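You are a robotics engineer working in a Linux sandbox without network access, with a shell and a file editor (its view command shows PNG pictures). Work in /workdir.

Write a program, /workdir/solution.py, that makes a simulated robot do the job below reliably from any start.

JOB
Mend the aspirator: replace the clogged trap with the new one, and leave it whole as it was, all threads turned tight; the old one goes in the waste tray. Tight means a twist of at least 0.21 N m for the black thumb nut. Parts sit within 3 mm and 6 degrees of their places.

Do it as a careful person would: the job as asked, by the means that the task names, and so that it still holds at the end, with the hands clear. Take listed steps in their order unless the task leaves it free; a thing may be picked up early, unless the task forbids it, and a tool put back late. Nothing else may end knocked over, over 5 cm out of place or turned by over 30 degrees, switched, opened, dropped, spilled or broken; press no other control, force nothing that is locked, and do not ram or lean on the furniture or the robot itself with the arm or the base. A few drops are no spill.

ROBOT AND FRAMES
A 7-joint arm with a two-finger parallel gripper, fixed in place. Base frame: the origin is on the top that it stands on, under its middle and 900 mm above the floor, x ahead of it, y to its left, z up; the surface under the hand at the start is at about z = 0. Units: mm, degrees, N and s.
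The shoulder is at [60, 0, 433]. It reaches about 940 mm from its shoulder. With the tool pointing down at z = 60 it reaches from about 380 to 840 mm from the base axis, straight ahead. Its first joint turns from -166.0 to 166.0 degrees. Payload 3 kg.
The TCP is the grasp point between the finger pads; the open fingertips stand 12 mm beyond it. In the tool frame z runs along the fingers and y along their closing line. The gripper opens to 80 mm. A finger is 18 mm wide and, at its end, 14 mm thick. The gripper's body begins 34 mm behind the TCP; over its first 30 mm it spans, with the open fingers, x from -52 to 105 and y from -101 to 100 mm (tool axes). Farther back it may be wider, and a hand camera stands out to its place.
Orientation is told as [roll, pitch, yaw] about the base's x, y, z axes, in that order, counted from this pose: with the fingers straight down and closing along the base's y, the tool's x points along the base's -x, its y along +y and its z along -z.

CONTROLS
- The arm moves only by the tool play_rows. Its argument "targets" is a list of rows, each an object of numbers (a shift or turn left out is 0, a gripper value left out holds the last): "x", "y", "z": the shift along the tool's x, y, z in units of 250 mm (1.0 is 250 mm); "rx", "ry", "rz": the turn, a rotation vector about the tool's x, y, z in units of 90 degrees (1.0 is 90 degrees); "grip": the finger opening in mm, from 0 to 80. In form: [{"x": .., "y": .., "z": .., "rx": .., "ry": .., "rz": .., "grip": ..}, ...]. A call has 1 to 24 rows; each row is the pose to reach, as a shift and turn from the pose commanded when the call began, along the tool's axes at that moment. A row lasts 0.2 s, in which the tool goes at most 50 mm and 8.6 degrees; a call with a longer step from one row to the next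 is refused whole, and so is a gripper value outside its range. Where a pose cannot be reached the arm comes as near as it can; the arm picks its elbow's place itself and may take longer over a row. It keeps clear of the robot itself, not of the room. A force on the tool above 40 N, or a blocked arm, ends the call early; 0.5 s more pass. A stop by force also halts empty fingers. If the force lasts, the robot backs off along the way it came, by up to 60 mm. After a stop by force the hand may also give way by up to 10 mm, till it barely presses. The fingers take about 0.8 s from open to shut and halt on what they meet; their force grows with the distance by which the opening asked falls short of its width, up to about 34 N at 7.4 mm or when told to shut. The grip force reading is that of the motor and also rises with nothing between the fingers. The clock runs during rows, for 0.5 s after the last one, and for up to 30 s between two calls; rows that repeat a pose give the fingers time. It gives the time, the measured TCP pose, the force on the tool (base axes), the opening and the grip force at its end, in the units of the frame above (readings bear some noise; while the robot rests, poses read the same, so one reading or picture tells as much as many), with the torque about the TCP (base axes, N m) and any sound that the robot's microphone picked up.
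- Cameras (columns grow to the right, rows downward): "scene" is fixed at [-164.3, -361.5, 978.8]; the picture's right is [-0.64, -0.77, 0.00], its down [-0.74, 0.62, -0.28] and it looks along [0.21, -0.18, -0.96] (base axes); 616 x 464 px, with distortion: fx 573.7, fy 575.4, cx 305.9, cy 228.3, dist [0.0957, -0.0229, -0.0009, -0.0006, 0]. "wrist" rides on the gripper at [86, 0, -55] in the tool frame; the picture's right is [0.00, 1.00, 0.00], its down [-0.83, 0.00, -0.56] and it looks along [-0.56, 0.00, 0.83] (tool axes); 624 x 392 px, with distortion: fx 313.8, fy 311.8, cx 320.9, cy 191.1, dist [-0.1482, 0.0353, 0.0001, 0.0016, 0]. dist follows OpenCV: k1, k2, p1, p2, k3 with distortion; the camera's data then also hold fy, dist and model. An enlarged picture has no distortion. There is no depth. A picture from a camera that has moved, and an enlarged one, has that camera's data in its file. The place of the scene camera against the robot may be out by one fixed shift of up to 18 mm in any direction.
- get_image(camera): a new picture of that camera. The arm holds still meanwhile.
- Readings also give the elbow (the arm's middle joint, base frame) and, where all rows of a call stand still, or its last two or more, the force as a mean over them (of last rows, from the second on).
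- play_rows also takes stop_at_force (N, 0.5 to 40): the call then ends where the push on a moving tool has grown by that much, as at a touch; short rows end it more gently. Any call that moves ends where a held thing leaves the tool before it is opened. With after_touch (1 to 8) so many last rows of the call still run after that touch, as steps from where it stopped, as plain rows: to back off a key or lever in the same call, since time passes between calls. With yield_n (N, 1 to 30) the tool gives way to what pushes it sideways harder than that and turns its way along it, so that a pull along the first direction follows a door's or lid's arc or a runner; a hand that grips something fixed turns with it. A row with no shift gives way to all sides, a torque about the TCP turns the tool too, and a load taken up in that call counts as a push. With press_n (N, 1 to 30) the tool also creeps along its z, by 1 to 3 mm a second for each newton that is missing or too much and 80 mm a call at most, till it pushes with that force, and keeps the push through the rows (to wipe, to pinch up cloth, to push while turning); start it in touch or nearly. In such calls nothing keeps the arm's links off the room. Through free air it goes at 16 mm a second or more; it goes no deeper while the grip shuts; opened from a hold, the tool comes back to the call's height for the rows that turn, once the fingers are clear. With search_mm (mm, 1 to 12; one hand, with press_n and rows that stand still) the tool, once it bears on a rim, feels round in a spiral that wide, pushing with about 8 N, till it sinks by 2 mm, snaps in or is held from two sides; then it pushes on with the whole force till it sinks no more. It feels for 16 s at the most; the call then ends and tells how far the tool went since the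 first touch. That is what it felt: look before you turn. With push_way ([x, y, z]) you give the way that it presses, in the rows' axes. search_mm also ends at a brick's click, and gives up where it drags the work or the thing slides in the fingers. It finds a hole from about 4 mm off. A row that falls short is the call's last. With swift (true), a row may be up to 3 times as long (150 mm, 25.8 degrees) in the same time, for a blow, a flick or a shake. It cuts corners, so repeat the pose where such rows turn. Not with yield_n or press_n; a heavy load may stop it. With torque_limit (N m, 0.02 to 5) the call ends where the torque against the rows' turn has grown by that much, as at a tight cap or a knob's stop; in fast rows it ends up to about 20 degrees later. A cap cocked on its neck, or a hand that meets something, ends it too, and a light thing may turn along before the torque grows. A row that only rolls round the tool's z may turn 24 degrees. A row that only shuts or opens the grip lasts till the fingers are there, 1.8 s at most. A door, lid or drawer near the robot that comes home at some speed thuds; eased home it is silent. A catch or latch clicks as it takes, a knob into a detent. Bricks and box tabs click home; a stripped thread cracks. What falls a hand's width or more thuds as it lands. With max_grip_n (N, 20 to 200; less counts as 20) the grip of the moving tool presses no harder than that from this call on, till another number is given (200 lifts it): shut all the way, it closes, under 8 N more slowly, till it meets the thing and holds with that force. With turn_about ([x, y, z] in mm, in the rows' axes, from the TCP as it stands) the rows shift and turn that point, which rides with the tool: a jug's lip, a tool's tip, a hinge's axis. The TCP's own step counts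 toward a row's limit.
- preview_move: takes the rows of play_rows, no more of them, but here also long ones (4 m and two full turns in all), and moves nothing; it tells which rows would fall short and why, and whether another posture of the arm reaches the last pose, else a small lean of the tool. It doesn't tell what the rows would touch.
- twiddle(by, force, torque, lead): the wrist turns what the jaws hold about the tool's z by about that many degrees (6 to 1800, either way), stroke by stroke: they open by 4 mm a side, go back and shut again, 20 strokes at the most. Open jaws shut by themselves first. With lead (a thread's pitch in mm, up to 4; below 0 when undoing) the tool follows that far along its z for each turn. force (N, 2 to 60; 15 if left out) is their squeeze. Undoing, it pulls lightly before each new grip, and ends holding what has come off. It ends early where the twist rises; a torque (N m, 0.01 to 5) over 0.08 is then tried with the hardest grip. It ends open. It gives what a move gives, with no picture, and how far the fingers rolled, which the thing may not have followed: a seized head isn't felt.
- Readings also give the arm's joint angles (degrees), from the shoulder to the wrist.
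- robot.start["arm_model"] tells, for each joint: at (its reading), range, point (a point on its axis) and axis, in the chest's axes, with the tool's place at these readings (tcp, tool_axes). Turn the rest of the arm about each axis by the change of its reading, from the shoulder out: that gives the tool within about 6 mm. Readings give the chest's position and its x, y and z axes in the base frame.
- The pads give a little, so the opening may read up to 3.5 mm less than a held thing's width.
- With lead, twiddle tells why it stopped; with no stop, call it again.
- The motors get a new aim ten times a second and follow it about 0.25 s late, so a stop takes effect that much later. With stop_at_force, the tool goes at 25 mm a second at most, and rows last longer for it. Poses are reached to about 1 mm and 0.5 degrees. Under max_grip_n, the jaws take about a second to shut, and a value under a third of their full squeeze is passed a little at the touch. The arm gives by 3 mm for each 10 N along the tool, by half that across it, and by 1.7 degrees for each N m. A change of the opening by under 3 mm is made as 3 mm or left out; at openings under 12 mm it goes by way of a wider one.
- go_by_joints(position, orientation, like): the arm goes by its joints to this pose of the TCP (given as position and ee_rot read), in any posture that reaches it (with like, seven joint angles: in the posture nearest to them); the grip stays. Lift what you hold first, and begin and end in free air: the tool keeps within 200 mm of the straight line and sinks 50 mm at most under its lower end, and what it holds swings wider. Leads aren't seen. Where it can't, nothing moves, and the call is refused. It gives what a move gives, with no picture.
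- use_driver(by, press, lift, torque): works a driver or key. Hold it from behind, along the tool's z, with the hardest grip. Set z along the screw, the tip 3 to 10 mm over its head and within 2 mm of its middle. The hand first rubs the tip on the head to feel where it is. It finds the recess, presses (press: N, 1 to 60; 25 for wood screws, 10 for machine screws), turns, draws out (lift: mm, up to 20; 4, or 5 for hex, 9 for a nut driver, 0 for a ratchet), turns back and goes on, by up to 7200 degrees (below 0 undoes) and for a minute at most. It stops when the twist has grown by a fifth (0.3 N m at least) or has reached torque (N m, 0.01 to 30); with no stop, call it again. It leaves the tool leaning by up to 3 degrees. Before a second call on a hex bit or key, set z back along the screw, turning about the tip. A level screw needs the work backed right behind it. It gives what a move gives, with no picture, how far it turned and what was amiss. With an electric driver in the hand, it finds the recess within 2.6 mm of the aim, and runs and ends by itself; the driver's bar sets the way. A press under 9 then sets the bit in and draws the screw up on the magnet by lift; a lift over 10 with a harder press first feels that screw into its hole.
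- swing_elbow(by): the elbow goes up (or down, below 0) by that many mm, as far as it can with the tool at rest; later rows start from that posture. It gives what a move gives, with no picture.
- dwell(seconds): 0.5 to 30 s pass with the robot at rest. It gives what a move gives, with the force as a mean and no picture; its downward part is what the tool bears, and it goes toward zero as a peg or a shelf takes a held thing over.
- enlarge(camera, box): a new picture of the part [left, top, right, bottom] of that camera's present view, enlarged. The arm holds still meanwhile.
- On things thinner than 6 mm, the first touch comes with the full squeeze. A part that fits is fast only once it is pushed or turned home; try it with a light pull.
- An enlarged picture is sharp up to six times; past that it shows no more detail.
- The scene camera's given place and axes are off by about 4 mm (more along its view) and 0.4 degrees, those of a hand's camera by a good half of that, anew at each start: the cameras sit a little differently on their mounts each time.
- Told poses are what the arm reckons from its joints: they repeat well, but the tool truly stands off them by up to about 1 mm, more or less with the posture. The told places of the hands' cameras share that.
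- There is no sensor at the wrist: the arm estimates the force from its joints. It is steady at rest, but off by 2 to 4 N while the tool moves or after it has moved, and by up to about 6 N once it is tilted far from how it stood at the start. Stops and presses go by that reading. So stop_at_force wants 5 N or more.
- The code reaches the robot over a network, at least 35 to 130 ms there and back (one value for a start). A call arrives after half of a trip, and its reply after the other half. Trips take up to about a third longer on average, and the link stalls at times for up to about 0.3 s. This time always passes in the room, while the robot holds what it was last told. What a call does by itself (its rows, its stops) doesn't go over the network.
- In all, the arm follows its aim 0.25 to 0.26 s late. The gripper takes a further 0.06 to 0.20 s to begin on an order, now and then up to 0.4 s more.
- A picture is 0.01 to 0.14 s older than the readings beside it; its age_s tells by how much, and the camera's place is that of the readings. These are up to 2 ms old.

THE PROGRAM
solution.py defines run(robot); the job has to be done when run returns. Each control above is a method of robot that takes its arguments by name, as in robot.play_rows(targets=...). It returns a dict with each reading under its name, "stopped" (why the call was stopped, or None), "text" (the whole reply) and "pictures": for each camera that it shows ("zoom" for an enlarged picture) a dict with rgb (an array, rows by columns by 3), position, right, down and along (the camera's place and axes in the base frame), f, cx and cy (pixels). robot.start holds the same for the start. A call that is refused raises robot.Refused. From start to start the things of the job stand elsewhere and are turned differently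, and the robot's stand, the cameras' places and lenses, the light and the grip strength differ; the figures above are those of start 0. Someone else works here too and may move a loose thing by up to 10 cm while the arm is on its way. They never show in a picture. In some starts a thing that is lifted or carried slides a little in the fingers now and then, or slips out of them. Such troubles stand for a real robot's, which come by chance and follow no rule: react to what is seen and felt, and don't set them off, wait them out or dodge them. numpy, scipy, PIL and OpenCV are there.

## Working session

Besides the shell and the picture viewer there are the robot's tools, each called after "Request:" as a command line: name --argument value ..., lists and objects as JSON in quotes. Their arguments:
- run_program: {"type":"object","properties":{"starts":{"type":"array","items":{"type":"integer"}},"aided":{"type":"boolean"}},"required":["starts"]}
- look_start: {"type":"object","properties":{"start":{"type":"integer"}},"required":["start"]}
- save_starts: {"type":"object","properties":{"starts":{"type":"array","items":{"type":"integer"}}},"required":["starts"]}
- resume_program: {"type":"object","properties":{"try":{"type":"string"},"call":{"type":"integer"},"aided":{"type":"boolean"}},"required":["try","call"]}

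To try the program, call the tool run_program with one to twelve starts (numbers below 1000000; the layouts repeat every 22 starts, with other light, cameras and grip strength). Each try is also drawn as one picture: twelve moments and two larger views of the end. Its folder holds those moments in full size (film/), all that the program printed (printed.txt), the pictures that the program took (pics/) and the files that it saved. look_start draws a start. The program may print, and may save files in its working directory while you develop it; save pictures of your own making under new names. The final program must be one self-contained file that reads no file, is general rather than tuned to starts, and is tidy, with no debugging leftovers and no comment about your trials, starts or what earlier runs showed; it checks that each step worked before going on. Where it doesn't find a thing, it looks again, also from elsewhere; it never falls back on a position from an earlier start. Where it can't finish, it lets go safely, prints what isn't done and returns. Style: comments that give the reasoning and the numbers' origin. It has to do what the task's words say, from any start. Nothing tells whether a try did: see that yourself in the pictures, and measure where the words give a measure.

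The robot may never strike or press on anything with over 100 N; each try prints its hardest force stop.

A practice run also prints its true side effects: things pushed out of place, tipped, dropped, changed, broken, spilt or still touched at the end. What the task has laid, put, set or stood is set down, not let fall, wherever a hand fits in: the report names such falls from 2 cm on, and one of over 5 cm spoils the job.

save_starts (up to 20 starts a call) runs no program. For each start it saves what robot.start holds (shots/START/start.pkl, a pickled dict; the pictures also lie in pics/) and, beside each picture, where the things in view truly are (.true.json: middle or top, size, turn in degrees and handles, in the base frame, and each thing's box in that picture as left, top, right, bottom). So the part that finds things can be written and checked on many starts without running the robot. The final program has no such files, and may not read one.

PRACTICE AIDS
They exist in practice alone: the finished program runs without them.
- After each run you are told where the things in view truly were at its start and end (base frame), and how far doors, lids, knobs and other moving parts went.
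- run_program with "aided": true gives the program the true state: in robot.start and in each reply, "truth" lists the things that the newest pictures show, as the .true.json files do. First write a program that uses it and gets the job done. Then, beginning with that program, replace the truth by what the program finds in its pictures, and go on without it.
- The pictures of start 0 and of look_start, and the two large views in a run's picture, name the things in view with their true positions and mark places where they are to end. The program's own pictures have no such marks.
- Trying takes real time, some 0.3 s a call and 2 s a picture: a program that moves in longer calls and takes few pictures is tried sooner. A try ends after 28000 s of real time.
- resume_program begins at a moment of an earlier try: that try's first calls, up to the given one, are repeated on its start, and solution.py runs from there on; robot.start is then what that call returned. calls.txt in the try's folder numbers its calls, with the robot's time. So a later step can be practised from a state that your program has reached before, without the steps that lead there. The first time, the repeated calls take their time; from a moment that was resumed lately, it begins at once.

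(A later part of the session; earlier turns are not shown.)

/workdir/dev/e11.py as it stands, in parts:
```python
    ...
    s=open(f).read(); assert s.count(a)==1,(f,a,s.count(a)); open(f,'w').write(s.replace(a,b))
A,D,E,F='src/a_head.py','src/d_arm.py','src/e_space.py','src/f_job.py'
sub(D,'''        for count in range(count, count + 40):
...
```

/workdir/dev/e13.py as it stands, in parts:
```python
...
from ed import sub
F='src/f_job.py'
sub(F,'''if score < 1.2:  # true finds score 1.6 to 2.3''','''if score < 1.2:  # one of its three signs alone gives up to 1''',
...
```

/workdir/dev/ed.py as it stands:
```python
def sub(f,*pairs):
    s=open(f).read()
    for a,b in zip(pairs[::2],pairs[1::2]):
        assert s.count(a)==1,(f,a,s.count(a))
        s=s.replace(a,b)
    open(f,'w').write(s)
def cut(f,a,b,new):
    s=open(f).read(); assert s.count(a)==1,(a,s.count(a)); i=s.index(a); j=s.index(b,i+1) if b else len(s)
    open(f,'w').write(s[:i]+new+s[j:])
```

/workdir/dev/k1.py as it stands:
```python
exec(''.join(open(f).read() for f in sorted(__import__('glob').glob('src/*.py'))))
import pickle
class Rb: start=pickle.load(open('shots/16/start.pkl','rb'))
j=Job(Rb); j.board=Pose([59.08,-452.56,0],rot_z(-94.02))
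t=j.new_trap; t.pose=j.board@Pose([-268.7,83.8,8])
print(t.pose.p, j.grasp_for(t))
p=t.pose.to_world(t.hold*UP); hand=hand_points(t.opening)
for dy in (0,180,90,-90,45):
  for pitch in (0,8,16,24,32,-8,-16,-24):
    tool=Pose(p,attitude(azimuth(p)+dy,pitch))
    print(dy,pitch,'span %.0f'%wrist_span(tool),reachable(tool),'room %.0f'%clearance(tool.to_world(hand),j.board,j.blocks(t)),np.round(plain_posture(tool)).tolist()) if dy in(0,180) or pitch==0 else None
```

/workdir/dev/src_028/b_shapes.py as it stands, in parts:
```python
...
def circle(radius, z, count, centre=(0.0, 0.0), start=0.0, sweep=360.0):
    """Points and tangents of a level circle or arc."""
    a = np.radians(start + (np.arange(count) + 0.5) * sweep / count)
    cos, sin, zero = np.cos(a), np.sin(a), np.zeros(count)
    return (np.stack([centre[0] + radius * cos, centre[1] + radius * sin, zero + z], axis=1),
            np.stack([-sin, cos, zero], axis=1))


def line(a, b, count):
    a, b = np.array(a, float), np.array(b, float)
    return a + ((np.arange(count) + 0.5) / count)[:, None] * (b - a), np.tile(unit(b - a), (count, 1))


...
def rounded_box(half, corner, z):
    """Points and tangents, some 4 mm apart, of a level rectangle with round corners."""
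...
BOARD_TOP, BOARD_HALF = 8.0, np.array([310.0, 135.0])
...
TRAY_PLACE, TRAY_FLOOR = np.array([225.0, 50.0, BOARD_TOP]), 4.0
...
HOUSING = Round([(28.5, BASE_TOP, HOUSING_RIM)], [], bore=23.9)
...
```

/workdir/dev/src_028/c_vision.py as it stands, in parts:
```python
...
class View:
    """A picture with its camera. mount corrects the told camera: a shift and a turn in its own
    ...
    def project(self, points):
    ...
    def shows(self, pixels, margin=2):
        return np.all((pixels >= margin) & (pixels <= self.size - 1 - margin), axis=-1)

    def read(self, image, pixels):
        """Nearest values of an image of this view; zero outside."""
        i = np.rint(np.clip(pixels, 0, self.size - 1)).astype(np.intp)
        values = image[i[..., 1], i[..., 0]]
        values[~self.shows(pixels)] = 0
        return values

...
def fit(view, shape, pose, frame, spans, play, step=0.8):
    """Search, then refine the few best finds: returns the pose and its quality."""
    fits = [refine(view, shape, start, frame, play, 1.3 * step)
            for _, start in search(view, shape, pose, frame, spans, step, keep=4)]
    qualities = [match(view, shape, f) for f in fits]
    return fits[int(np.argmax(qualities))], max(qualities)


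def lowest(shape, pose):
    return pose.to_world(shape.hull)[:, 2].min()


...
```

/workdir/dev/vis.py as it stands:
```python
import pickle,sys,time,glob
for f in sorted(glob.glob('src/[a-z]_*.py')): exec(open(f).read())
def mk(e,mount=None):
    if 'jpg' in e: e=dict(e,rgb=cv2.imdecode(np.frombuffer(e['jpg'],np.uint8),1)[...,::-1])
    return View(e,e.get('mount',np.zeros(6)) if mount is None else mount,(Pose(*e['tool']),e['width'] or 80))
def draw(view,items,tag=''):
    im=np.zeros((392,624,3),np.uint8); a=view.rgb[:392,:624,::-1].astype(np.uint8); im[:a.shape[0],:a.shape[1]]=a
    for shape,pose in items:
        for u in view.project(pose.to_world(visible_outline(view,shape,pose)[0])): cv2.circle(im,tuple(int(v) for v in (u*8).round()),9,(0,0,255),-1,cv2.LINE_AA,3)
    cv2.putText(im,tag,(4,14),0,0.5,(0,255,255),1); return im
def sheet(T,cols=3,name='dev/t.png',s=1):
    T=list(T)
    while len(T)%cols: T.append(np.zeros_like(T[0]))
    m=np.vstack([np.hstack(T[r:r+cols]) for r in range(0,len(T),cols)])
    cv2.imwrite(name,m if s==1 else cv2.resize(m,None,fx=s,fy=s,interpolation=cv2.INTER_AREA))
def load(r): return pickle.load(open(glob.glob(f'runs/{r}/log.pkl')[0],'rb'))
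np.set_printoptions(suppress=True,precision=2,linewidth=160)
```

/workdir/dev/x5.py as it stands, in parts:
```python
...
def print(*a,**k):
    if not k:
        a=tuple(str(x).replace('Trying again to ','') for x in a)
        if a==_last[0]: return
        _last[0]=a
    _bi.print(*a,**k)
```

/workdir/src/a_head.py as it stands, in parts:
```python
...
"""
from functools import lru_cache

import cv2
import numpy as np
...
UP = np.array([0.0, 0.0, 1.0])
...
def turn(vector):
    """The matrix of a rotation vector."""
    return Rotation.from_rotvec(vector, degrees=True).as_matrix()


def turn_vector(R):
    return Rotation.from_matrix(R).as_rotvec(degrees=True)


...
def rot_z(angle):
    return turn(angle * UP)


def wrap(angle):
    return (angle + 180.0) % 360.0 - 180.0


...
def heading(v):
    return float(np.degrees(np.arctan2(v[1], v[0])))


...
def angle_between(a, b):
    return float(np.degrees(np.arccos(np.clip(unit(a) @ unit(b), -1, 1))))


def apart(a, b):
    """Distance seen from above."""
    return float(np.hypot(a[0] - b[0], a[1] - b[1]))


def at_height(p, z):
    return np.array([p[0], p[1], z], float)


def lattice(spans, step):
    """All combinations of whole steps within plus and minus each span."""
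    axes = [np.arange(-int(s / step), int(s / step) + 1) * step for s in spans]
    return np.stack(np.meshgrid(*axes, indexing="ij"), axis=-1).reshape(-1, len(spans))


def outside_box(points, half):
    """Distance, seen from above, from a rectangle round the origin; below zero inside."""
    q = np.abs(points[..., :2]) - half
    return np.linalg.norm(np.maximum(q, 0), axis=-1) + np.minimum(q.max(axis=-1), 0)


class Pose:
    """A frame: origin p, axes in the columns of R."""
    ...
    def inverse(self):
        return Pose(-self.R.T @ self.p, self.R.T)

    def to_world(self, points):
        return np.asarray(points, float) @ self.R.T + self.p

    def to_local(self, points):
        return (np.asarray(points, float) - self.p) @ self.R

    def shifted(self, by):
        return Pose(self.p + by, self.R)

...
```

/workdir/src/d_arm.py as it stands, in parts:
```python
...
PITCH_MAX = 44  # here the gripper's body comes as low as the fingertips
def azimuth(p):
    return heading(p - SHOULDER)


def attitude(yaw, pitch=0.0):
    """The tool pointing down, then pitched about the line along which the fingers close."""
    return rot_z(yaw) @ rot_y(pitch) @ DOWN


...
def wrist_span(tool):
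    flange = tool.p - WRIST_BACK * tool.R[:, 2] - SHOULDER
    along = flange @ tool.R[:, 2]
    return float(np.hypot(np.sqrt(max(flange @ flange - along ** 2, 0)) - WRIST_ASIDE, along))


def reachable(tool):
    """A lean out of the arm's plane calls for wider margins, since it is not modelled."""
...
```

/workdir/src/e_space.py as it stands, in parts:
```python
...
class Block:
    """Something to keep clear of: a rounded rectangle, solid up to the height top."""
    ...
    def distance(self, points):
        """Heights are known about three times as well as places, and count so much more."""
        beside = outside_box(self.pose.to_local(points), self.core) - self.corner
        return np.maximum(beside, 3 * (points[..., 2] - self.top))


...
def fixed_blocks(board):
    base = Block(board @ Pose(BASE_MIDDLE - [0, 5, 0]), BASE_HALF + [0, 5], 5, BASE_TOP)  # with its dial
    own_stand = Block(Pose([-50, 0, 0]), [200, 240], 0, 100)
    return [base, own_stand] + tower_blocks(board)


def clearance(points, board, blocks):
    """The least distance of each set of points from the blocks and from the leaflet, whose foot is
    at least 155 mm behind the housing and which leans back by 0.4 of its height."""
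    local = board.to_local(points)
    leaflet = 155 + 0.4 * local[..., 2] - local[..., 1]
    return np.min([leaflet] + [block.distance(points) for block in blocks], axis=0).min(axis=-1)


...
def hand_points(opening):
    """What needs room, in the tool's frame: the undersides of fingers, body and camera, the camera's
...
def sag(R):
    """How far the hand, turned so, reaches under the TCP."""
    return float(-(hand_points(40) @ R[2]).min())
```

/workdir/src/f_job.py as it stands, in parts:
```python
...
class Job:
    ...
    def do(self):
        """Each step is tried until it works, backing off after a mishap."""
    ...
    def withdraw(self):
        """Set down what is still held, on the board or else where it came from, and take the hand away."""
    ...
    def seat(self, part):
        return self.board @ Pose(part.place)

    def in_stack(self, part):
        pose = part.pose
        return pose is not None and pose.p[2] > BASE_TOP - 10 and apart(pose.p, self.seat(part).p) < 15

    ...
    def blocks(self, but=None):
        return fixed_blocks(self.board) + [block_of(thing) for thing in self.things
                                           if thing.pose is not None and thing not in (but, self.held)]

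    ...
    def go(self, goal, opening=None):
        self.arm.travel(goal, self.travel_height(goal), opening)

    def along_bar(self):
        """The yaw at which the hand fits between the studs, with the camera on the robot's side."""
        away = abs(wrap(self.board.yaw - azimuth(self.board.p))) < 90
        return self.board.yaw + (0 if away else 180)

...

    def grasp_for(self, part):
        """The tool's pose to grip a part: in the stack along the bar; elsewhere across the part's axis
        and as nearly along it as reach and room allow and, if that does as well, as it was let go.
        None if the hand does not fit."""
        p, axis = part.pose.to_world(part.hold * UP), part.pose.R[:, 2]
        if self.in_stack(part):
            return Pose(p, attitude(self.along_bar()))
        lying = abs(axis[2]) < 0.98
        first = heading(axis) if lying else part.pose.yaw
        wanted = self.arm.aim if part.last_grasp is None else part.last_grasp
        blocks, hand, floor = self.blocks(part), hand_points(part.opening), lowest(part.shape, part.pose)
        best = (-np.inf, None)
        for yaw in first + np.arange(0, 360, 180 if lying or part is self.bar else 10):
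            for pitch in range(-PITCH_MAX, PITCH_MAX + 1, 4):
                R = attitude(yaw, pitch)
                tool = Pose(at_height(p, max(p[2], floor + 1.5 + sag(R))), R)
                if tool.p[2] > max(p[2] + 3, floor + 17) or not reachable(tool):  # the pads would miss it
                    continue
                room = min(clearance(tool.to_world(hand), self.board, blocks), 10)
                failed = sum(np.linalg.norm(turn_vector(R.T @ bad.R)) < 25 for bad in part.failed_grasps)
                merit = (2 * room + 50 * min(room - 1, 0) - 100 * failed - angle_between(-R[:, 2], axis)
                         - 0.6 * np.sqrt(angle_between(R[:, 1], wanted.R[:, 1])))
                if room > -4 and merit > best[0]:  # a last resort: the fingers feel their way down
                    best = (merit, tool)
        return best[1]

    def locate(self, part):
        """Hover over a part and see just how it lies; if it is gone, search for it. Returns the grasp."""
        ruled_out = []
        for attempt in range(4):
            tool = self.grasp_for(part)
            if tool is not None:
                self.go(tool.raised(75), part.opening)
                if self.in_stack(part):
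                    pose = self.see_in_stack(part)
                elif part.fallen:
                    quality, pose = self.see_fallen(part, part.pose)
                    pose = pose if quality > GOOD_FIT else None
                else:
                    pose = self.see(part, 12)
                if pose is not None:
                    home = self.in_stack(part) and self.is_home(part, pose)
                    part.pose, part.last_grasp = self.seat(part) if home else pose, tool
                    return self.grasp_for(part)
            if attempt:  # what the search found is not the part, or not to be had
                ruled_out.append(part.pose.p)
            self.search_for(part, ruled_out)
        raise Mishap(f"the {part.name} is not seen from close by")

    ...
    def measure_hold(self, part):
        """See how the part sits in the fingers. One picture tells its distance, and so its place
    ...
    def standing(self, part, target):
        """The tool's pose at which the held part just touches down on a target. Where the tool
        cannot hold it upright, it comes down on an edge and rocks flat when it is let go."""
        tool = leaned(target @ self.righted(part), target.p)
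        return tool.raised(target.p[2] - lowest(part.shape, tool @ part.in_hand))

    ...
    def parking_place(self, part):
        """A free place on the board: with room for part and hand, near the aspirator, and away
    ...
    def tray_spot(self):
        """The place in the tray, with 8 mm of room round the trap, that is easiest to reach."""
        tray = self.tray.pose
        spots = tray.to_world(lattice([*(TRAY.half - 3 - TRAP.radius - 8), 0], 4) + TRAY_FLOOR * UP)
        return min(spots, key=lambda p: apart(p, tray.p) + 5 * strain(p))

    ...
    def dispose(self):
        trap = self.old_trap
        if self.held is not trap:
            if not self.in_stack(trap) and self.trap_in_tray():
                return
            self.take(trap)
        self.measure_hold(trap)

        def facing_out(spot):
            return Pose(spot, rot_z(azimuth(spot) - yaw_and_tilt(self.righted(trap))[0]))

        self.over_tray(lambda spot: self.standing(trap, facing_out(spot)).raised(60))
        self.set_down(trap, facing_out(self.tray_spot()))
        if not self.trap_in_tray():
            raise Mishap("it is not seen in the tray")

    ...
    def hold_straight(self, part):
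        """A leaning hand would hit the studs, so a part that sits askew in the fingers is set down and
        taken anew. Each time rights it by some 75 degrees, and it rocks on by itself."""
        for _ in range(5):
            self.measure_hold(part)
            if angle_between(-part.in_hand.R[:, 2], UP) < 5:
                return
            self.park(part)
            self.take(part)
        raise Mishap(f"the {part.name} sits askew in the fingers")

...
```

```bash
cd /workdir && cat > dev/k2.py <<'EOF'
exec(open('dev/vis.py').read())
def box(view,x0,x1,y0,y1,zs,im,col):
    for z in zs:
        P=np.array([[x0,y0,z],[x1,y0,z],[x1,y1,z],[x0,y1,z],[x0,y0,z]])
        for a,b in zip(P,P[1:]):
            for u in view.project(line(a,b,60)[0]):
                if view.shows(u): cv2.circle(im,tuple(int(v) for v in u),1,col,-1)
T=[]
L=load('030_start16'); V=[mk(L[63])]
for s in (16,4,9,1,5):
    st=pickle.load(open(f'shots/{s}/start.pkl','rb')); V.append(View(st['pictures']['scene']))
for v in V:
    im=np.zeros((464,624,3),np.uint8); a=v.rgb[...,::-1].astype(np.uint8); im[:a.shape[0],:a.shape[1]]=a[:464,:624]
    box(v,-250,150,-240,240,[0,100],im,(0,0,255)); T.append(im)
sheet(T,3)
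v=V[0]
def back(u,z):
    f=lambda p:v.project(np.r_[p,z])-u
    return least_squares(f,[100,-100]).x
print(back([423,185],0),back([426,0],0),back([462,183],100),back([466,0],100))
EOF
python3 dev/k2.py
```

```text
[215.93 -80.93] [-20.12 -99.69] [146.9  -98.89] [ -23.81 -124.25]
```

View /workdir/dev/t.png

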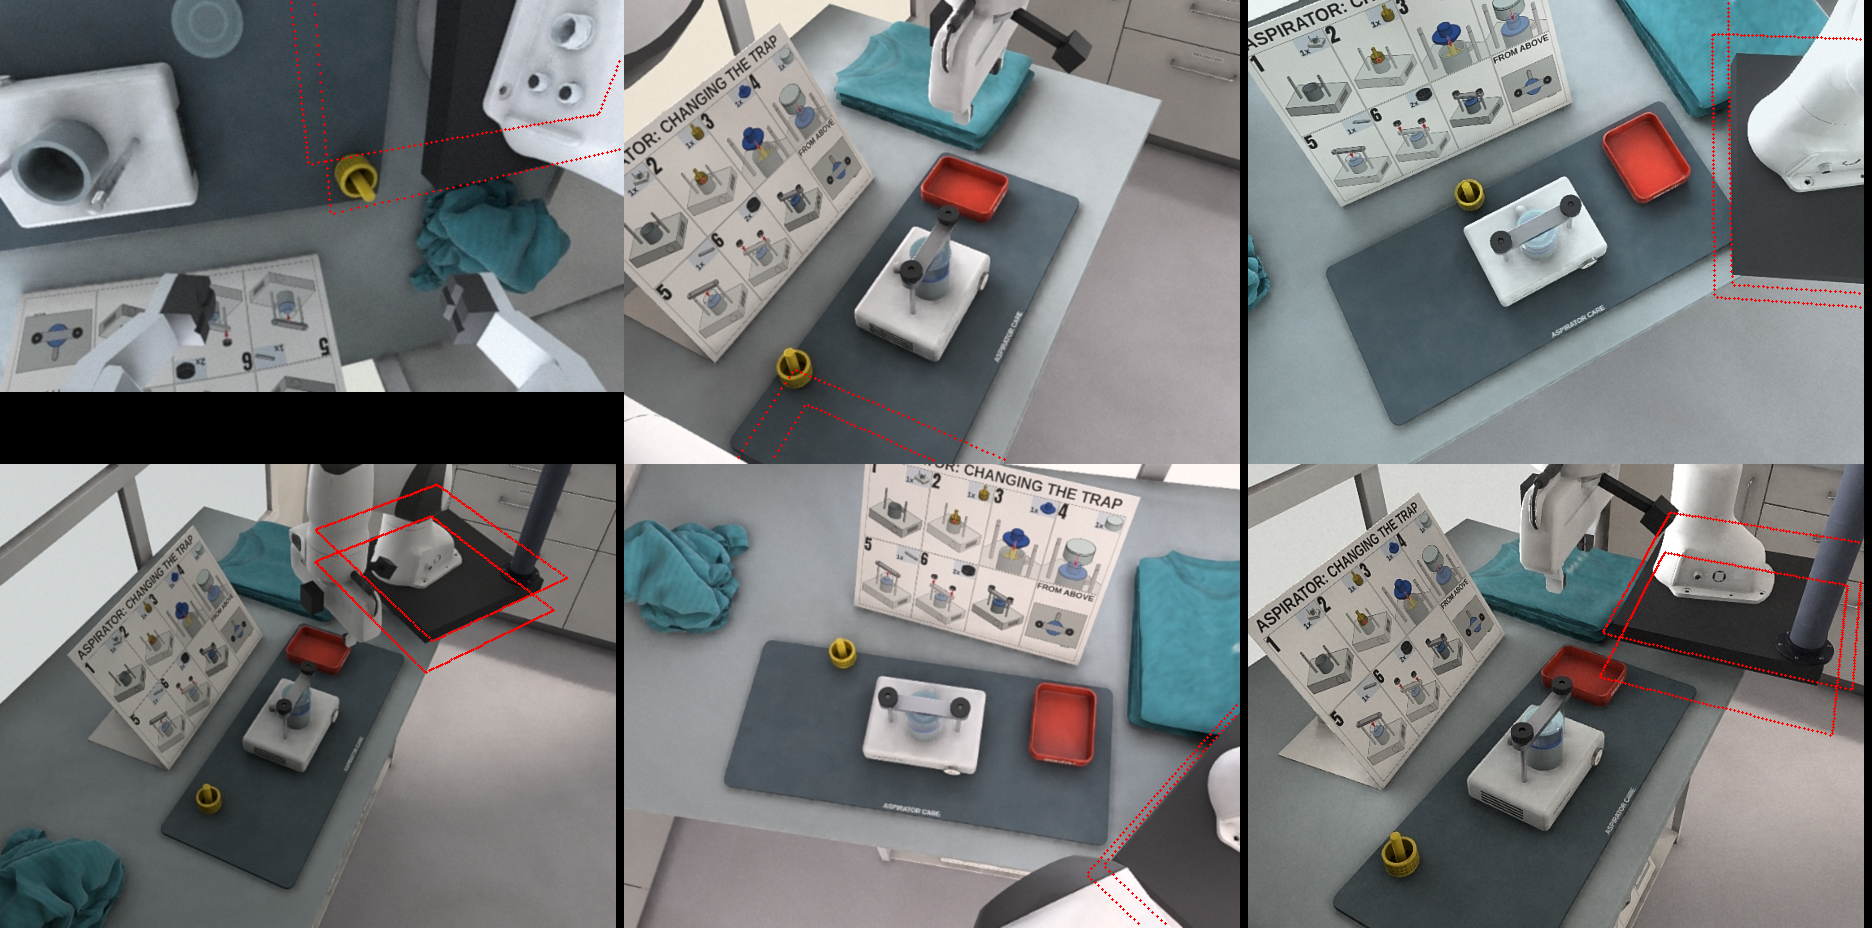

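```bash
cd /workdir && cat > dev/k2.py <<'EOF'
exec(open('dev/vis.py').read())
# top views at z=100 around the stand, from several scene cameras
T=[]
L=load('030_start16'); V=[('w16',mk(L[63]))]
for s in range(22):
    try: st=pickle.load(open(f'shots/{s}/start.pkl','rb'))
    except: continue
    v=View(st['pictures']['scene'])
    if v.shows(v.project(np.array([[100.,-100,100],[100,150,100]]))).any(): V.append((str(s),v))
print([n for n,_ in V])
for n,v in V[:12]:
    g=lattice([330,330,0],2.2).reshape(301,301,3)[::-1,::-1]+100*UP if False else None
    ax=np.linspace(330,-330,300); X,Y=np.meshgrid(ax,ax,indexing='ij'); g=np.stack([X,Y,0*X+100],-1)
    im=np.ascontiguousarray((255*(v.read(v.rgb,v.project(g))/255)**0.7).astype(np.uint8)[...,::-1])
    for k in range(-300,301,100):
        i=int((330-k)/2.2); im[i,::4]=(0,0,255) if k else (0,255,0); im[::4,i]=(0,0,255) if k else (0,255,0)
    cv2.putText(im,n,(4,14),0,0.5,(0,255,255),1); T.append(im)
sheet(T,4)
EOF
python3 dev/k2.py
```

```text
['w16', '0', '1', '2', '3', '4', '5', '6', '7', '8', '9', '10', '11', '12', '13', '14', '15', '17', '18', '19', '20', '21']
```

View /workdir/dev/t.png

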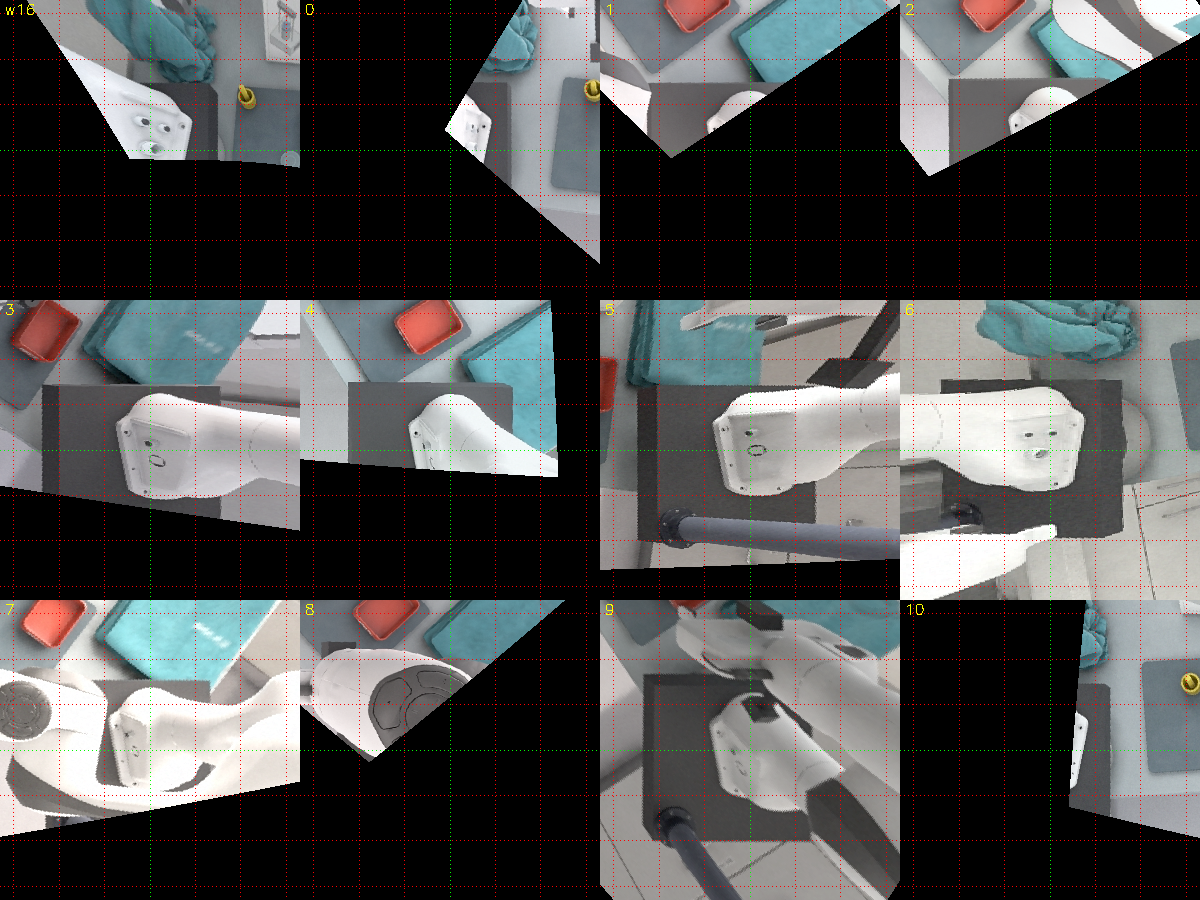

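```bash
cd /workdir && python3 - <<'EOF'
import sys; sys.path.insert(0,'dev')
from ed import sub
sub('src/e_space.py','Block(Pose([-50, 0, 0]), [200, 240], 0, 100)','Block(Pose([-22, 42, 0]), [177, 187], 0, 100)  # the plate under the arm')
EOF
cat > dev/k3.py <<'EOF'
exec(open('dev/vis.py').read())
import json
from multiprocessing import Pool
def setup(s):
    class Rb: start=pickle.load(open(f'shots/{s}/start.pkl','rb'))
    T={}
    for f in glob.glob(f'shots/{s}/**/*.true.json',recursive=True):
        t=json.load(open(f)); t=t if isinstance(t,list) else t.get('things',t)
        for x in t: T[x['name']]=x
    j=Job(Rb); b=T.get('clamp bar'); j.board=Pose(at_height(b['centre'],0),rot_z(b['yaw']))
    j.new_trap.pose=Pose(at_height(T['new trap']['centre'],8)); j.tray.pose=j.board@Pose(TRAY_PLACE)
    for p in (*j.nuts,j.bar,j.dome,j.baffle,j.old_trap): p.pose=j.seat(p)
    for p in (*j.nuts,j.bar,j.dome,j.baffle):
        tool=j.grasp_for(p)
        if p in j.nuts: tool=Pose(tool.p,attitude(azimuth(tool.p)+176))
        j.arm.aim=j.arm.tool=tool; p.in_hand=tool.inverse()@p.pose; j.held=p
        tg=j.parking_place(p); tool=j.standing(p,tg); p.pose=tool@p.in_hand; p.last_grasp=tool; j.held=None
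    j.old_trap.pose=Pose(j.tray_spot())
    return j
def one(s):
    j=setup(s); rng=np.random.default_rng(s); out=[]
    for p in (j.new_trap,j.baffle,j.dome,j.bar,*j.nuts):
        p0=p.pose; n=0
        for _ in range(200):
            p.pose=p0.shifted(rot_z(rng.uniform(0,360))[:,0]*rng.uniform(30,100))
            plan=p.pose.to_world(rounded_box(p.shape.half,p.shape.corner,0)[0])
            if outside_box(j.board.to_local(plan),BOARD_HALF).max()>0 or clearance(plan,j.board,j.blocks(p))<GAP: continue
            t=j.grasp_for(p)
            out.append((s,p.name,j.board.to_local(p.pose.p)[:2].round(),None if t is None else (round(angle_between(-t.R[:,2],UP)),round(float(clearance(t.to_world(hand_points(p.opening)),j.board,j.blocks(p))),1))))
            n+=1
            if n==10: break
        p.pose=j.seat(p)
    return out
GAP=5
if __name__=='__main__':
    R=sum(Pool(8).map(one,range(22)),[]); pickle.dump(R,open('dev/k3.pkl','wb'))
    for n in ('new trap','baffle','dome','clamp bar','thumb nut'):
        r=[x for x in R if x[1]==n]
        print(n,len(r),'none',sum(x[3] is None for x in r),'tight',sum(x[3] is not None and x[3][1]<1 for x in r),'pitched',sum(x[3] is not None and x[3][0]>4 for x in r))
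        print('   ',[(x[0],*x[2].astype(int).tolist()) for x in r if x[3] is None][:14])
EOF
nproc; time OMP_NUM_THREADS=1 python3 dev/k3.py
# natural moves seen so far
for d in runs/0{14,16,17,25,29,30}_start*; do [ -f $d/trace.txt ] && grep -E "locate/see |take/see |locate/search_for/scan " $d/trace.txt | awk -v d=$(basename $d) '{ if ($3 ~ /scan/) { if (prev!="" && $6>0.6 && $4==nm) {print d, $4, prev, "->", $8,$9; prev=""} } else if ($6>0.55) {prev=$8 $9; nm=$4} }'; done | head -40
```

```text
2
new trap 215 none 0 tight 2 pitched 28
    []
baffle 195 none 0 tight 0 pitched 26
    []
dome 208 none 0 tight 2 pitched 39
    []
clamp bar 220 none 56 tight 13 pitched 33
    [(0, 231, -55), (0, 75, -111), (0, 209, -72), (0, 204, -60), (0, 203, -64), (2, -199, -18), (2, -211, 78), (5, -246, 42), (5, -260, -44), (5, -160, 26), (5, -278, -63), (5, -273, 52), (5, -262, 13), (6, -179, -17)]
thumb nut 440 none 2 tight 13 pitched 46
    [(7, 113, 3), (13, 192, -38)]
016_start54 BAFFLE [-190.0,-100.13, -> [-225.26, -44.83,
017_start56 DOME [-250.68,19.3, -> [-236.44, 30.84,
017_start61 DOME [-180.32,29.82, -> [-151.84, 86.62,
025_start69 DOME [-200.21,-0.6, -> [-166.83, 53.2,
025_start72 BAR [218.95,-90.9, -> [245.66, -74.83,
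025_start73 DOME [-180.1,30.71, -> [-130.27, 55.72,
025_start75 DOME [-230.53,-9.43, -> [-227.28, 68.56,
029_start79 DOME [-210.09,50.28, -> [-269.25, 81.38,
029_start84 BAFFLE [-140.37,0.49, -> [-156.47, 90.41,
029_start86 TRAP [-163.8,94.64, -> [-183.78, 2.9,
029_start87 DOME [-210.4,50.39, -> [-247.19, 94.16,
029_start87 DOME [-247.42,94.92, -> [-168.0, 58.44,
030_start16 TRAP [-191.14,109.92, -> [-268.68, 83.77,
030_start2 DOME [-140.11,-99.83, -> [-112.13, -80.47,
030_start2 NUT [-179.87,-50.77, -> [-88.61, -31.02,
real	6m36.879s
user	12m32.203s
sys	0m12.620s
```

```bash
cd /workdir && cat > dev/k4.py <<'EOF'
src=open('dev/k3.py').read().split("if __name__")[0]; exec(src)
R=pickle.load(open('dev/k3.pkl','rb')); J={}
for s in range(22): J[s]=setup(s)
S={s:dict(board=(j.board.p,j.board.R),parts=[(t.pose.p,t.pose.R,None if t.last_grasp is None else (t.last_grasp.p,t.last_grasp.R)) for t in j.things]) for s,j in J.items()}
pickle.dump(S,open('dev/k4.pkl','wb'))
for s,n,xy,g in R:
    if n!='clamp bar' or g is not None: continue
    j=J[s]
    for p in (j.new_trap,j.baffle,j.dome): p.pose=j.seat(p)
    b=j.bar; b.pose=Pose(j.board.to_world([*xy,8]),b.pose.R); out=[]
    for dy in (0,180):
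        t=Pose(b.pose.to_world(b.hold*UP),attitude(b.pose.yaw+dy)); h=t.to_world(hand_points(b.opening))
        names=['base','stand','stud','stud','hous','hose']+[x.name for x in j.things if x is not b]
        out.append((reachable(t),int(wrist_span(t)),[(nm,int(bl.distance(h).min()),int(bl.distance(h).argmin())) for nm,bl in zip(names,j.blocks(b)) if bl.distance(h).min()<0],int(min(0,clearance(h,j.board,[])))))
    print(s,xy,round(wrap(b.pose.yaw-j.board.yaw)),out[0] if out[0][0] else out[1])
EOF
time OMP_NUM_THREADS=1 python3 dev/k4.py | cut -c1-150 | awk 'NR%2==0'
```

```text
0 [  75. -111.] 0 (True, 563, [('base', -8, 11), ('stud', -3, 130), ('hous', -5, 164), ('dome', -4, 164), ('baffle', -4, 164)], 0)
0 [204. -60.] 0 (True, 680, [('clogged trap', -16, 96), ('waste tray', -1, 5)], 0)
2 [-199.  -18.] 30 (True, 634, [('thumb nut', -4, 10)], 0)
5 [-246.   42.] -90 (False, 706, [], 0)
5 [-160.   26.] -90 (True, 623, [('stud', -9, 62)], 0)
5 [-273.   52.] -90 (False, 733, [], 0)
6 [-179.  -17.] 0 (True, 311, [('thumb nut', -12, 1)], 0)
8 [-265.   54.] -90 (False, 707, [], 0)
8 [-155.   30.] -90 (True, 601, [('stud', -7, 62)], 0)
8 [-275.  -67.] -90 (False, 710, [], 0)
9 [-275.   36.] -90 (False, 715, [], 0)
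9 [-279.  -45.] -90 (False, 715, [], 0)
10 [-72. -95.] 0 (True, 403, [('base', -24, 5), ('stud', -5, 78), ('hous', -9, 27), ('dome', -8, 27), ('baffle', -8, 27), ('new trap', -1, 27)], 0)
10 [ -73. -100.] 0 (True, 403, [('base', -19, 5), ('stud', -4, 79), ('hous', -8, 28), ('dome', -7, 28), ('baffle', -7, 28), ('new trap', 0, 28)], 0)
10 [ -12. -105.] 0 (True, 457, [('base', -14, 5), ('stud', -8, 147), ('hous', -28, 79), ('dome', -27, 79), ('baffle', -27, 79), ('new trap', -20, 79)]
10 [ -62. -107.] 0 (True, 414, [('base', -12, 5), ('stud', -6, 79), ('hous', -19, 28), ('dome', -18, 28), ('baffle', -18, 28), ('new trap', -11, 28)],
11 [ -78. -109.] 0 (True, 504, [('base', -10, 5), ('stud', -6, 62), ('hous', -3, 28), ('dome', -2, 28), ('baffle', -2, 28)], 0)
11 [ -84. -102.] 0 (True, 510, [('base', -17, 5), ('stud', -7, 62)], 0)
13 [-85. -98.] 0 (True, 542, [('base', -17, 5), ('stud', -4, 62)], 0)
15 [-110.  -92.] 0 (True, 372, [('stud', -7, 27)], 0)
17 [-208.   65.] 30 (True, 321, [], -3)
18 [-105. -105.] 0 (True, 394, [('stud', -10, 28)], 0)
20 [-144.   41.] 90 (True, 602, [('stud', -9, 132)], 0)
20 [-153.   41.] 90 (True, 610, [('stud', -6, 131)], 0)
20 [-259.  -34.] 90 (False, 708, [], 0)
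20 [-295.   10.] 90 (False, 743, [], 0)
20 [-275.  -16.] 90 (False, 723, [], 0)
21 [-97. -97.] 0 (True, 548, [('base', -5, 4), ('stud', -4, 44)], 0)
real	6m48.919s
user	6m32.159s
sys	0m9.195s
```

```bash
cd /workdir && awk '/^DROP/{n++} n==3' runs/030_start21/trace.txt | grep -v "raise_elbow\|scan\|settle\|back_off" | sed -E 's#take/locate/##; s/ T \S+//; s/ d \[[^]]*\]//; s/hand .*//' | awk '!/fit_fallen/ || $6>0.5' | cut -c1-150 | head -24; python3 - <<'EOF'
exec(open('dev/vis.py').read())
for p in (0,20,32,36,40,44,-32,-36,-40,-44): print(p,round(sag(attitude(0,p)),1),end='; ')
EOF
```

```text
DROP baffle {'([-245.0, -102.0, 27.0], 132)', '([-242.0, -96.0, 27.0], 132)'}
496.8 park/go/travel/move [-146.8, -26.0, 207.4] [0.1, -0.2, 41.2] F [-0.8, -0.6, -0.8] w 0.0 q [-8, 106] 48  the held thing left the tool 
501.7 go/travel/move [-146.6, -25.8, 193.5] [0.1, 15.9, 101.1] F [0.4, -1.6, -0.4] w 43.2 q [-5, 97] 47   
505.6 go/travel/move [-146.4, -26.4, 110.6] [0.1, 15.9, 100.9] F [0.2, -1.7, 0.7] w 43.2 q [-5, 95] 47   
508.1 search_for/go/travel/rise/move [-146.3, -26.1, 194.1] [0.0, 15.8, 100.9] F [0.3, -2.0, -1.7] w 43.2 q [-6, 97] 48   
512.3 search_for/go/travel/move [-169.2, -20.3, 265.8] [-0.7, -0.7, -41.3] F [2.0, -1.0, -0.5] w 80.0 q [-25, 98] 61   
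513.1 search_for/go/travel/move [-170.0, -20.4, 269.6] [-0.2, -0.1, -49.3] F [0.6, -0.9, -1.2] w 80.0 q [-28, 98] 64   
515.1 search_for/go/travel/move [-170.2, -20.2, 270.0] [0.3, 0.0, -48.6] F [-0.1, -1.4, -1.0] w 80.0 q [-18, 99] 55   
  fit 60 search_for/see_fallen/fit_fallen BAFFLE q 0.77 board [-289.31, -107.16, 37.58] tilt 129.0 
  fit 60 search_for/see_fallen/fit_fallen BAFFLE q 0.76 board [-289.38, -107.13, 37.45] tilt 129.0 
521.2 go/travel/move [-270.8, -95.1, 193.4] [0.2, -16.3, 74.0] F [0.3, -1.2, 0.0] w 43.2 q [12, 82] 34   
525.6 go/travel/move [-270.8, -95.5, 98.8] [0.2, -16.3, 73.8] F [1.1, -2.1, 0.2] w 43.2 q [11, 76] 35   
  fit 61 see_fallen/fit_fallen BAFFLE q 0.61 board [-289.5, -107.1, 37.58] tilt 129.0 
  fit 61 see_fallen/fit_fallen BAFFLE q 0.64 board [-289.9, -107.41, 37.13] tilt 129.0 
528.5 take/go/travel/move [-271.5, -95.6, 72.6] [0.2, -16.2, 74.8] F [1.1, -2.2, 0.6] w 43.2 q [12, 73] 35   
  fit 62 take/see BAFFLE q 0.67 board [-289.75, -107.38, 36.73] tilt 129.0 
537.7 take/move [-272.5, -94.6, 58.8] [-0.2, -16.1, 75.0] F [1.3, -0.6, 0.4] w 42.8 q [11, 71] 35  stopped in row 7: the force on the tool changed by 
541.8 go/travel/grip [-271.3, -95.9, 191.2] [-0.1, -15.6, 74.9] F [1.2, -0.6, -1.2] w 42.4 q [13, 81] 34   
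546.2 go/travel/move [-271.8, -95.4, 95.3] [-0.1, -15.6, 74.9] F [0.0, -0.4, 0.3] w 42.4 q [12, 75] 35   
  fit 63 see_fallen/fit_fallen BAFFLE q 0.60 board [-291.2, -103.84, 37.58] tilt 129.0 
  fit 63 see_fallen/fit_fallen BAFFLE q 0.60 board [-291.95, -104.17, 36.85] tilt 129.0 
549.3 take/go/travel/move [-272.7, -92.8, 69.6] [-0.2, -16.0, 71.9] F [0.3, -2.6, -0.1] w 42.4 q [11, 73] 36   
  fit 64 take/see BAFFLE q 0.61 board [-292.17, -104.26, 36.64] tilt 129.0 
559.2 take/move [-273.8, -93.3, 58.0] [0.3, -16.1, 71.7] F [-0.1, -1.9, 1.4] w 42.8 q [11, 71] 35  stopped in row 6: the force on the tool changed by 
0 12.0; 20 14.7; 32 15.5; 36 15.6; 40 15.6; 44 15.6; -32 23.4; -36 31.0; -40 38.4; -44 45.6; 
```

```bash
cd /workdir && cat > dev/e14.py <<'EOF'
import sys; sys.path.insert(0,'dev')
from ed import sub,cut
F='src/f_job.py'
sub('src/a_head.py','from functools import lru_cache\n','from functools import lru_cache\nfrom itertools import product\n')
cut(F,'    def grasp_for(self, part):','    def locate(','''    def grasp_for(self, part):
        """The tool's pose to grip a part: in the stack along the bar; elsewhere across the part's axis
        and as nearly along it as reach and room allow and, if that does as well, as it was let go.
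        None if the hand does not fit."""
        if self.in_stack(part):
            return Pose(part.pose.to_world(part.hold * UP), attitude(self.along_bar()))
        axis = part.pose.R[:, 2]
        lying = abs(axis[2]) < 0.98
        first = heading(axis) if lying else part.pose.yaw
        if part is self.bar:  # it has only two sides, but may be taken off its middle or with a slight lean
            ways = product((0, 180), (0, -5, 5), (0, -22, 22, -44, 44))
        else:
            ways = product(range(0, 360, 180 if lying else 10), [0], [0])
        wanted = self.arm.aim if part.last_grasp is None else part.last_grasp
        blocks, hand, floor = self.blocks(part), hand_points(part.opening), lowest(part.shape, part.pose)
        best = (-np.inf, None)
        for (yaw, lean, along), pitch in product(ways, range(-PITCH_MAX, PITCH_MAX + 1, 4)):
            p, R = part.pose.to_world([along, 0, part.hold]), attitude(first + yaw, pitch) @ turn([lean, 0, 0])
            tool = Pose(at_height(p, max(p[2], floor + 1.5 + sag(R))), R)
            # Higher than this the pads would miss it.
            if tool.p[2] > max(p[2] + 3.2, floor + 18 * lying) or not reachable(tool):
                continue
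            room = min(clearance(tool.to_world(hand), self.board, blocks), 10)
            failed = sum(np.linalg.norm(turn_vector(R.T @ bad.R)) < 25 and apart(p, bad.p) < 15
                         for bad in part.failed_grasps)
            merit = (2 * room + 50 * min(room - 1, 0) - 100 * failed - angle_between(-R[:, 2], axis)
                     - 2 * abs(lean) - 0.7 * abs(along) - 0.6 * np.sqrt(angle_between(R[:, 1], wanted.R[:, 1])))
            if room > -4 and merit > best[0]:  # a last resort: the fingers feel their way down
                best = (merit, tool)
        return best[1]

''')
sub(F,'''            if angle_between(-part.in_hand.R[:, 2], UP) < 5:
''','''            if angle_between(-part.in_hand.R[:, 2], UP) < 5 and abs(part.in_hand.p[0]) < 12:
''',
'''so a part that sits askew in the fingers is set down and
        taken anew. Each time''','''so a part that sits askew or off its middle is set down
        and taken anew. Each time''',
'''        self.measure_hold(trap)

''','''        self.hold_straight(trap)

''')
EOF
python3 dev/e14.py
cat > dev/k5.py <<'EOF'
exec(open('dev/vis.py').read())
S=pickle.load(open('dev/k4.pkl','rb')); R=pickle.load(open('dev/k3.pkl','rb'))
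def job(s):
    class Rb: start=pickle.load(open(f'shots/{s}/start.pkl','rb'))
    j=Job(Rb); j.board=Pose(*S[s]['board'])
    for t,(p,Rm,g) in zip(j.things,S[s]['parts']): t.pose=Pose(p,Rm); t.last_grasp=g and Pose(*g)
    return j
if __name__=='__main__':
  out=[]
  for s,n,xy,g in R:
    if n!='clamp bar' or (g is not None and g[1]>=1): continue
    j=job(s)
    for p in (j.new_trap,j.baffle,j.dome): p.pose=j.seat(p)
    b=j.bar; b.pose=Pose(j.board.to_world([*xy,8]),b.pose.R); t=j.grasp_for(b)
    out.append((s,xy.astype(int).tolist(),None if t is None else (round(b.pose.to_local(t.p)[0]),round(90-angle_between(t.R[:,1],UP)),round(90-angle_between(t.R[:,0],UP)),round(float(clearance(t.to_world(hand_points(b.opening)),j.board,j.blocks(b)))))))
  print(len(out),'none',[o[:2] for o in out if o[2] is None]); print([o[2] for o in out if o[2]])
  for s in range(22):
    j=job(s); t=j.grasp_for(j.bar); print(round(j.bar.pose.to_local(t.p)[0]),round(angle_between(-t.R[:,2],UP)),end='; ')
EOF
time python3 dev/k5.py
```

```text
69 none [(0, [231, -55]), (5, [-260, -44]), (5, [-278, -63]), (5, [-273, 52]), (5, [-262, 13]), (8, [-280, 17]), (9, [-291, 2]), (9, [-287, -2]), (9, [-279, -45]), (9, [-280, -39]), (10, [-12, -105]), (10, [-34, -113]), (10, [-62, -107]), (10, [-59, -106]), (17, [-215, 90]), (20, [-283, -23]), (20, [-295, 10]), (20, [-275, -16])]
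[(-22, 0, 24, 5), (44, 0, 12, 10), (-44, 0, 24, 2), (-44, 0, 24, 5), (-44, 0, 24, 5), (-44, 0, 0, 20), (-44, 0, 4, 8), (-44, 0, 16, 9), (-44, 0, 0, 21), (-22, 0, 24, 3), (0, 5, 0, 47), (-44, 0, 0, 4), (-22, 0, 4, 7), (-22, 0, 0, 4), (-44, 0, -4, 14), (-22, 0, -4, 14), (0, 5, 0, 66), (0, 5, 0, 32), (-44, 0, 0, 4), (0, 5, 0, 33), (22, 5, 0, 76), (-44, 0, -4, 1), (-22, 0, 4, 5), (-44, 0, -4, 2), (-44, 5, 0, -4), (-44, 0, -4, 8), (-44, 0, 8, 10), (-44, 0, 16, 7), (-44, 0, 4, 12), (-22, 0, 0, 3), (-44, 0, 4, 13), (44, 5, 0, -1), (22, 0, 24, 6), (-22, 0, -4, 14), (-44, 0, 0, 4), (-22, 0, 0, 4), (-44, 0, 8, 1), (-22, 0, 0, 9), (0, 5, 0, 4), (22, 0, -4, 9), (-22, 0, -4, 12), (-22, 0, -4, 11), (22, 0, -4, 8), (22, 0, -4, 2), (44, 0, -20, -3), (22, 0, -4, 2), (0, -5, 0, 19), (0, -5, 0, 53), (0, -5, 0, 20), (-22, 0, 0, 4), (-22, 0, 12, 10)]
0 0; 0 0; 0 0; 0 0; 0 0; 22 0; 0 0; 0 0; 0 0; 0 0; 0 0; 0 0; 0 0; 0 0; 0 0; 0 0; 0 0; 0 0; 0 0; 0 0; 0 0; 0 0; 
real	0m7.664s
user	0m7.688s
sys	0m0.051s
```

```bash
cd /workdir && python3 - <<'EOF'
import sys; sys.path.insert(0,'dev')
from ed import sub
sub('src/f_job.py','''            merit = (2 * room + 50 * min(room - 1, 0) - 100 * failed - angle_between(-R[:, 2], axis)
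                     - 2 * abs(lean) - 0.7 * abs(along) - 0.6 * np.sqrt(angle_between(R[:, 1], wanted.R[:, 1])))
''','''            askew = angle_between(-R[:, 2], axis) + abs(lean) + 0.7 * abs(along)
            merit = (2 * room + 50 * min(room - 1, 0) - 100 * failed - askew - 15 * (askew > 5)
                     - 0.6 * np.sqrt(angle_between(R[:, 1], wanted.R[:, 1])))
''')
EOF
cat > dev/x6.py <<'EOF'

# ---- practice only: resume 030_start16 after the new trap was moved
def _run(robot):
    j=Job(robot); j.board=Pose([59.08,-452.56,0],rot_z(-94.0232)); j.arm.mount=np.array([-2.75,0.84,-1.96,0.08,0.08,0.19]); j.arm.screens=[(HOUSING,j.board)]
    for t,p,y in ((j.new_trap,(182,-270,8),0),(j.baffle,(-12,-728,8),26),(j.dome,(-20,-316,8),82),(j.bar,(-48,-686,8),-124),(j.nuts[0],(-43,-606,8),94),(j.nuts[1],(29,-581,8),108),(j.old_trap,(92,-682,12),0),(j.tray,(93,-681,8),-94)): t.pose=Pose(p,rot_z(y))
    j.steps=j.steps[7:11]
    try: j.do()
    except Trouble as e: print('STOP',e)
    j.withdraw()
_product=product; _nb=[0]
def product(*a):
    if len(a)==3 and a[1]==(0,-5,5) and not _nb[0]: return _product(a[0],(-5,5),(44,-44))
    return _product(*a)
_co=Job.close_on
def _close_on(self,part):
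    _co(self,part); _nb[0]+=part is self.bar
Job.close_on=_close_on
EOF
dev/build.sh dev/hook.py dev/x6.py; grep get_image runs/030_start16/calls.txt | tail -9 | head -2
```

```text
1631 solution.py
293 519.9 s get_image
295 522.4 s get_image
```

Request:
resume_program --try "030_start16" --call 293 --aided true

```text
start 16: the program ran to its end; ended at 558 s after 27 calls; force stops 0; side effects: none; picture: runs/031_start16/film.png
truly, at the start (base frame, mm): new trap middle [182.0, -270.0, 40.0], turned -36.0 degrees; blue baffle middle [59.0, -453.0, 107.0], turned -94.0 degrees; clear dome middle [59.0, -453.0, 117.0], turned -94.0 degrees; clamp bar middle [59.0, -453.0, 136.0], turned -94.0 degrees; black thumb nut middle [63.0, -399.0, 149.0], turned -94.0 degrees; black thumb nut middle [55.0, -507.0, 149.0], turned -94.0 degrees; suction waste top [93.0, -681.0, 12.0], turned -94.0 degrees; aspirator middle [66.0, -453.0, 81.0], turned -94.0 degrees; aspirator board middle [59.0, -453.0, 4.0], turned -94.0 degrees; waste tray middle [93.0, -681.0, 22.0], turned -94.0 degrees
truly, at the end (base frame, mm): new trap middle [162.0, -190.0, 40.0], turned -36.0 degrees; blue baffle middle [-12.0, -728.0, 24.0], turned 26.0 degrees; clear dome middle [-20.0, -316.0, 22.0], turned 82.0 degrees; clamp bar middle [-48.0, -686.0, 13.0], turned -124.0 degrees; black thumb nut middle [-43.0, -606.0, 16.0], turned 94.0 degrees; black thumb nut middle [29.0, -581.0, 16.0], turned 108.0 degrees; clogged trap middle [92.0, -682.0, 44.0], turned -94.0 degrees; suction waste top [93.0, -681.0, 12.0], turned -94.0 degrees; waste tray middle [93.0, -681.0, 22.0], turned -94.0 degrees; aspirator middle [66.0, -453.0, 81.0], turned -94.0 degrees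; aspirator board middle [59.0, -453.0, 4.0], turned -94.0 degrees; leaflet middle [374.0, -461.0, 133.0], turned -95.0 degrees
STOP the new trap is not to be seen within reach
sim 557.8 real 57 cpu 8
```

```bash
cd /workdir && cut -c1-170 runs/031_start16/trace.txt | head -12; python3 dev/k1.py | head -8
```

```text
519.9 _i/__init__/__init__ [51.5, -281.1, 269.5] [13.6, 0.8, -4.2] F [1.0, -1.0, -0.3] T 0.08 w 79.9 q [3, 167] -94   
521.6 take/locate/go/travel/move [-190.5, 109.9, 198.9] [10.5, 4.8, 0.6] F [-0.5, 2.0, 1.8] T 0.2 w 30.0 q [18, 167] -83   
524.4 take/locate/go/travel/move [-190.3, 110.2, 144.6] [7.7, 3.5, 0.5] F [1.0, 1.0, 1.0] T 0.23 w 30.0 q [14, 167] -82   
  fit 0 take/locate/see TRAP q 0.03 board [-191.72, 97.98, 7.98] d [-11.73, 1.81, -0.02] tilt 0.0 hand [3.75, -15.97, 136.19]
525.7 take/locate/search_for/go/travel/rise/move [-190.9, 111.0, 196.0] [10.2, 4.5, 0.6] F [0.8, 0.9, -0.9] T -0.01 w 30.0 q [18, 167] -82   
527.2 take/locate/search_for/go/travel/move [-169.8, -19.9, 270.0] [13.3, 0.3, -3.8] F [-0.2, 0.8, 0.9] T 0.12 w 79.7 q [5, 167] -96   
  fit 1 take/locate/search_for/scan TRAP q 0.83 board [-268.93, 83.88, 8.0] d [-1.93, 0.88, 0.0] tilt 0.0 hand [-105.58, 35.95, 277.16]
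  fit 1 take/locate/search_for/scan TRAP q 0.82 board [-268.96, 83.9, 8.0] d [1.04, -0.1, 0.0] tilt 0.0 hand [-105.6, 35.98, 277.16]
  fit 1 take/locate/search_for/scan TRAP q 0.82 board [-269.04, 84.01, 8.0] d [4.96, -1.99, 0.0] tilt 0.0 hand [-105.7, 36.06, 277.18]
  fit 2 take/locate/search_for/scan TRAP q 0.08 board [-358.43, -82.93, 0.0] d [0.14, 0.47, 0.0] tilt 0.0 hand [60.84, 121.64, 306.53]
  fit 2 take/locate/search_for/scan TRAP q 0.11 board [-414.21, -21.1, 0.0] d [-0.12, -0.4, 0.0] tilt 0.0 hand [-1.21, 175.76, 318.99]
  fit 2 take/locate/search_for/scan TRAP q 0.18 board [-391.85, 96.41, 0.0] d [-2.44, 5.05, 0.0] tilt 0.0 hand [-118.63, 153.7, 313.14]
[ 161.51095069 -190.39587137    8.        ] None
0 0 span 202 False room -3 [-62.0, 33.0, 0.0, 176.0, 0.0, -29.0, 0.0]
0 8 span 215 False room -8 [-62.0, 28.0, 0.0, 174.0, 0.0, -13.0, 0.0]
0 16 span 235 False room -13 [-62.0, 25.0, 0.0, 170.0, 0.0, 1.0, 0.0]
0 24 span 260 True room -18 [-62.0, 24.0, 0.0, 166.0, 0.0, 14.0, 0.0]
0 32 span 288 True room -22 [-62.0, 26.0, 0.0, 161.0, 0.0, 26.0, 0.0]
0 -8 span 198 False room -22 [-62.0, 41.0, 0.0, 177.0, 0.0, -46.0, 0.0]
0 -16 span 203 False room -47 [-62.0, 51.0, 0.0, 176.0, 0.0, -63.0, 0.0]
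```

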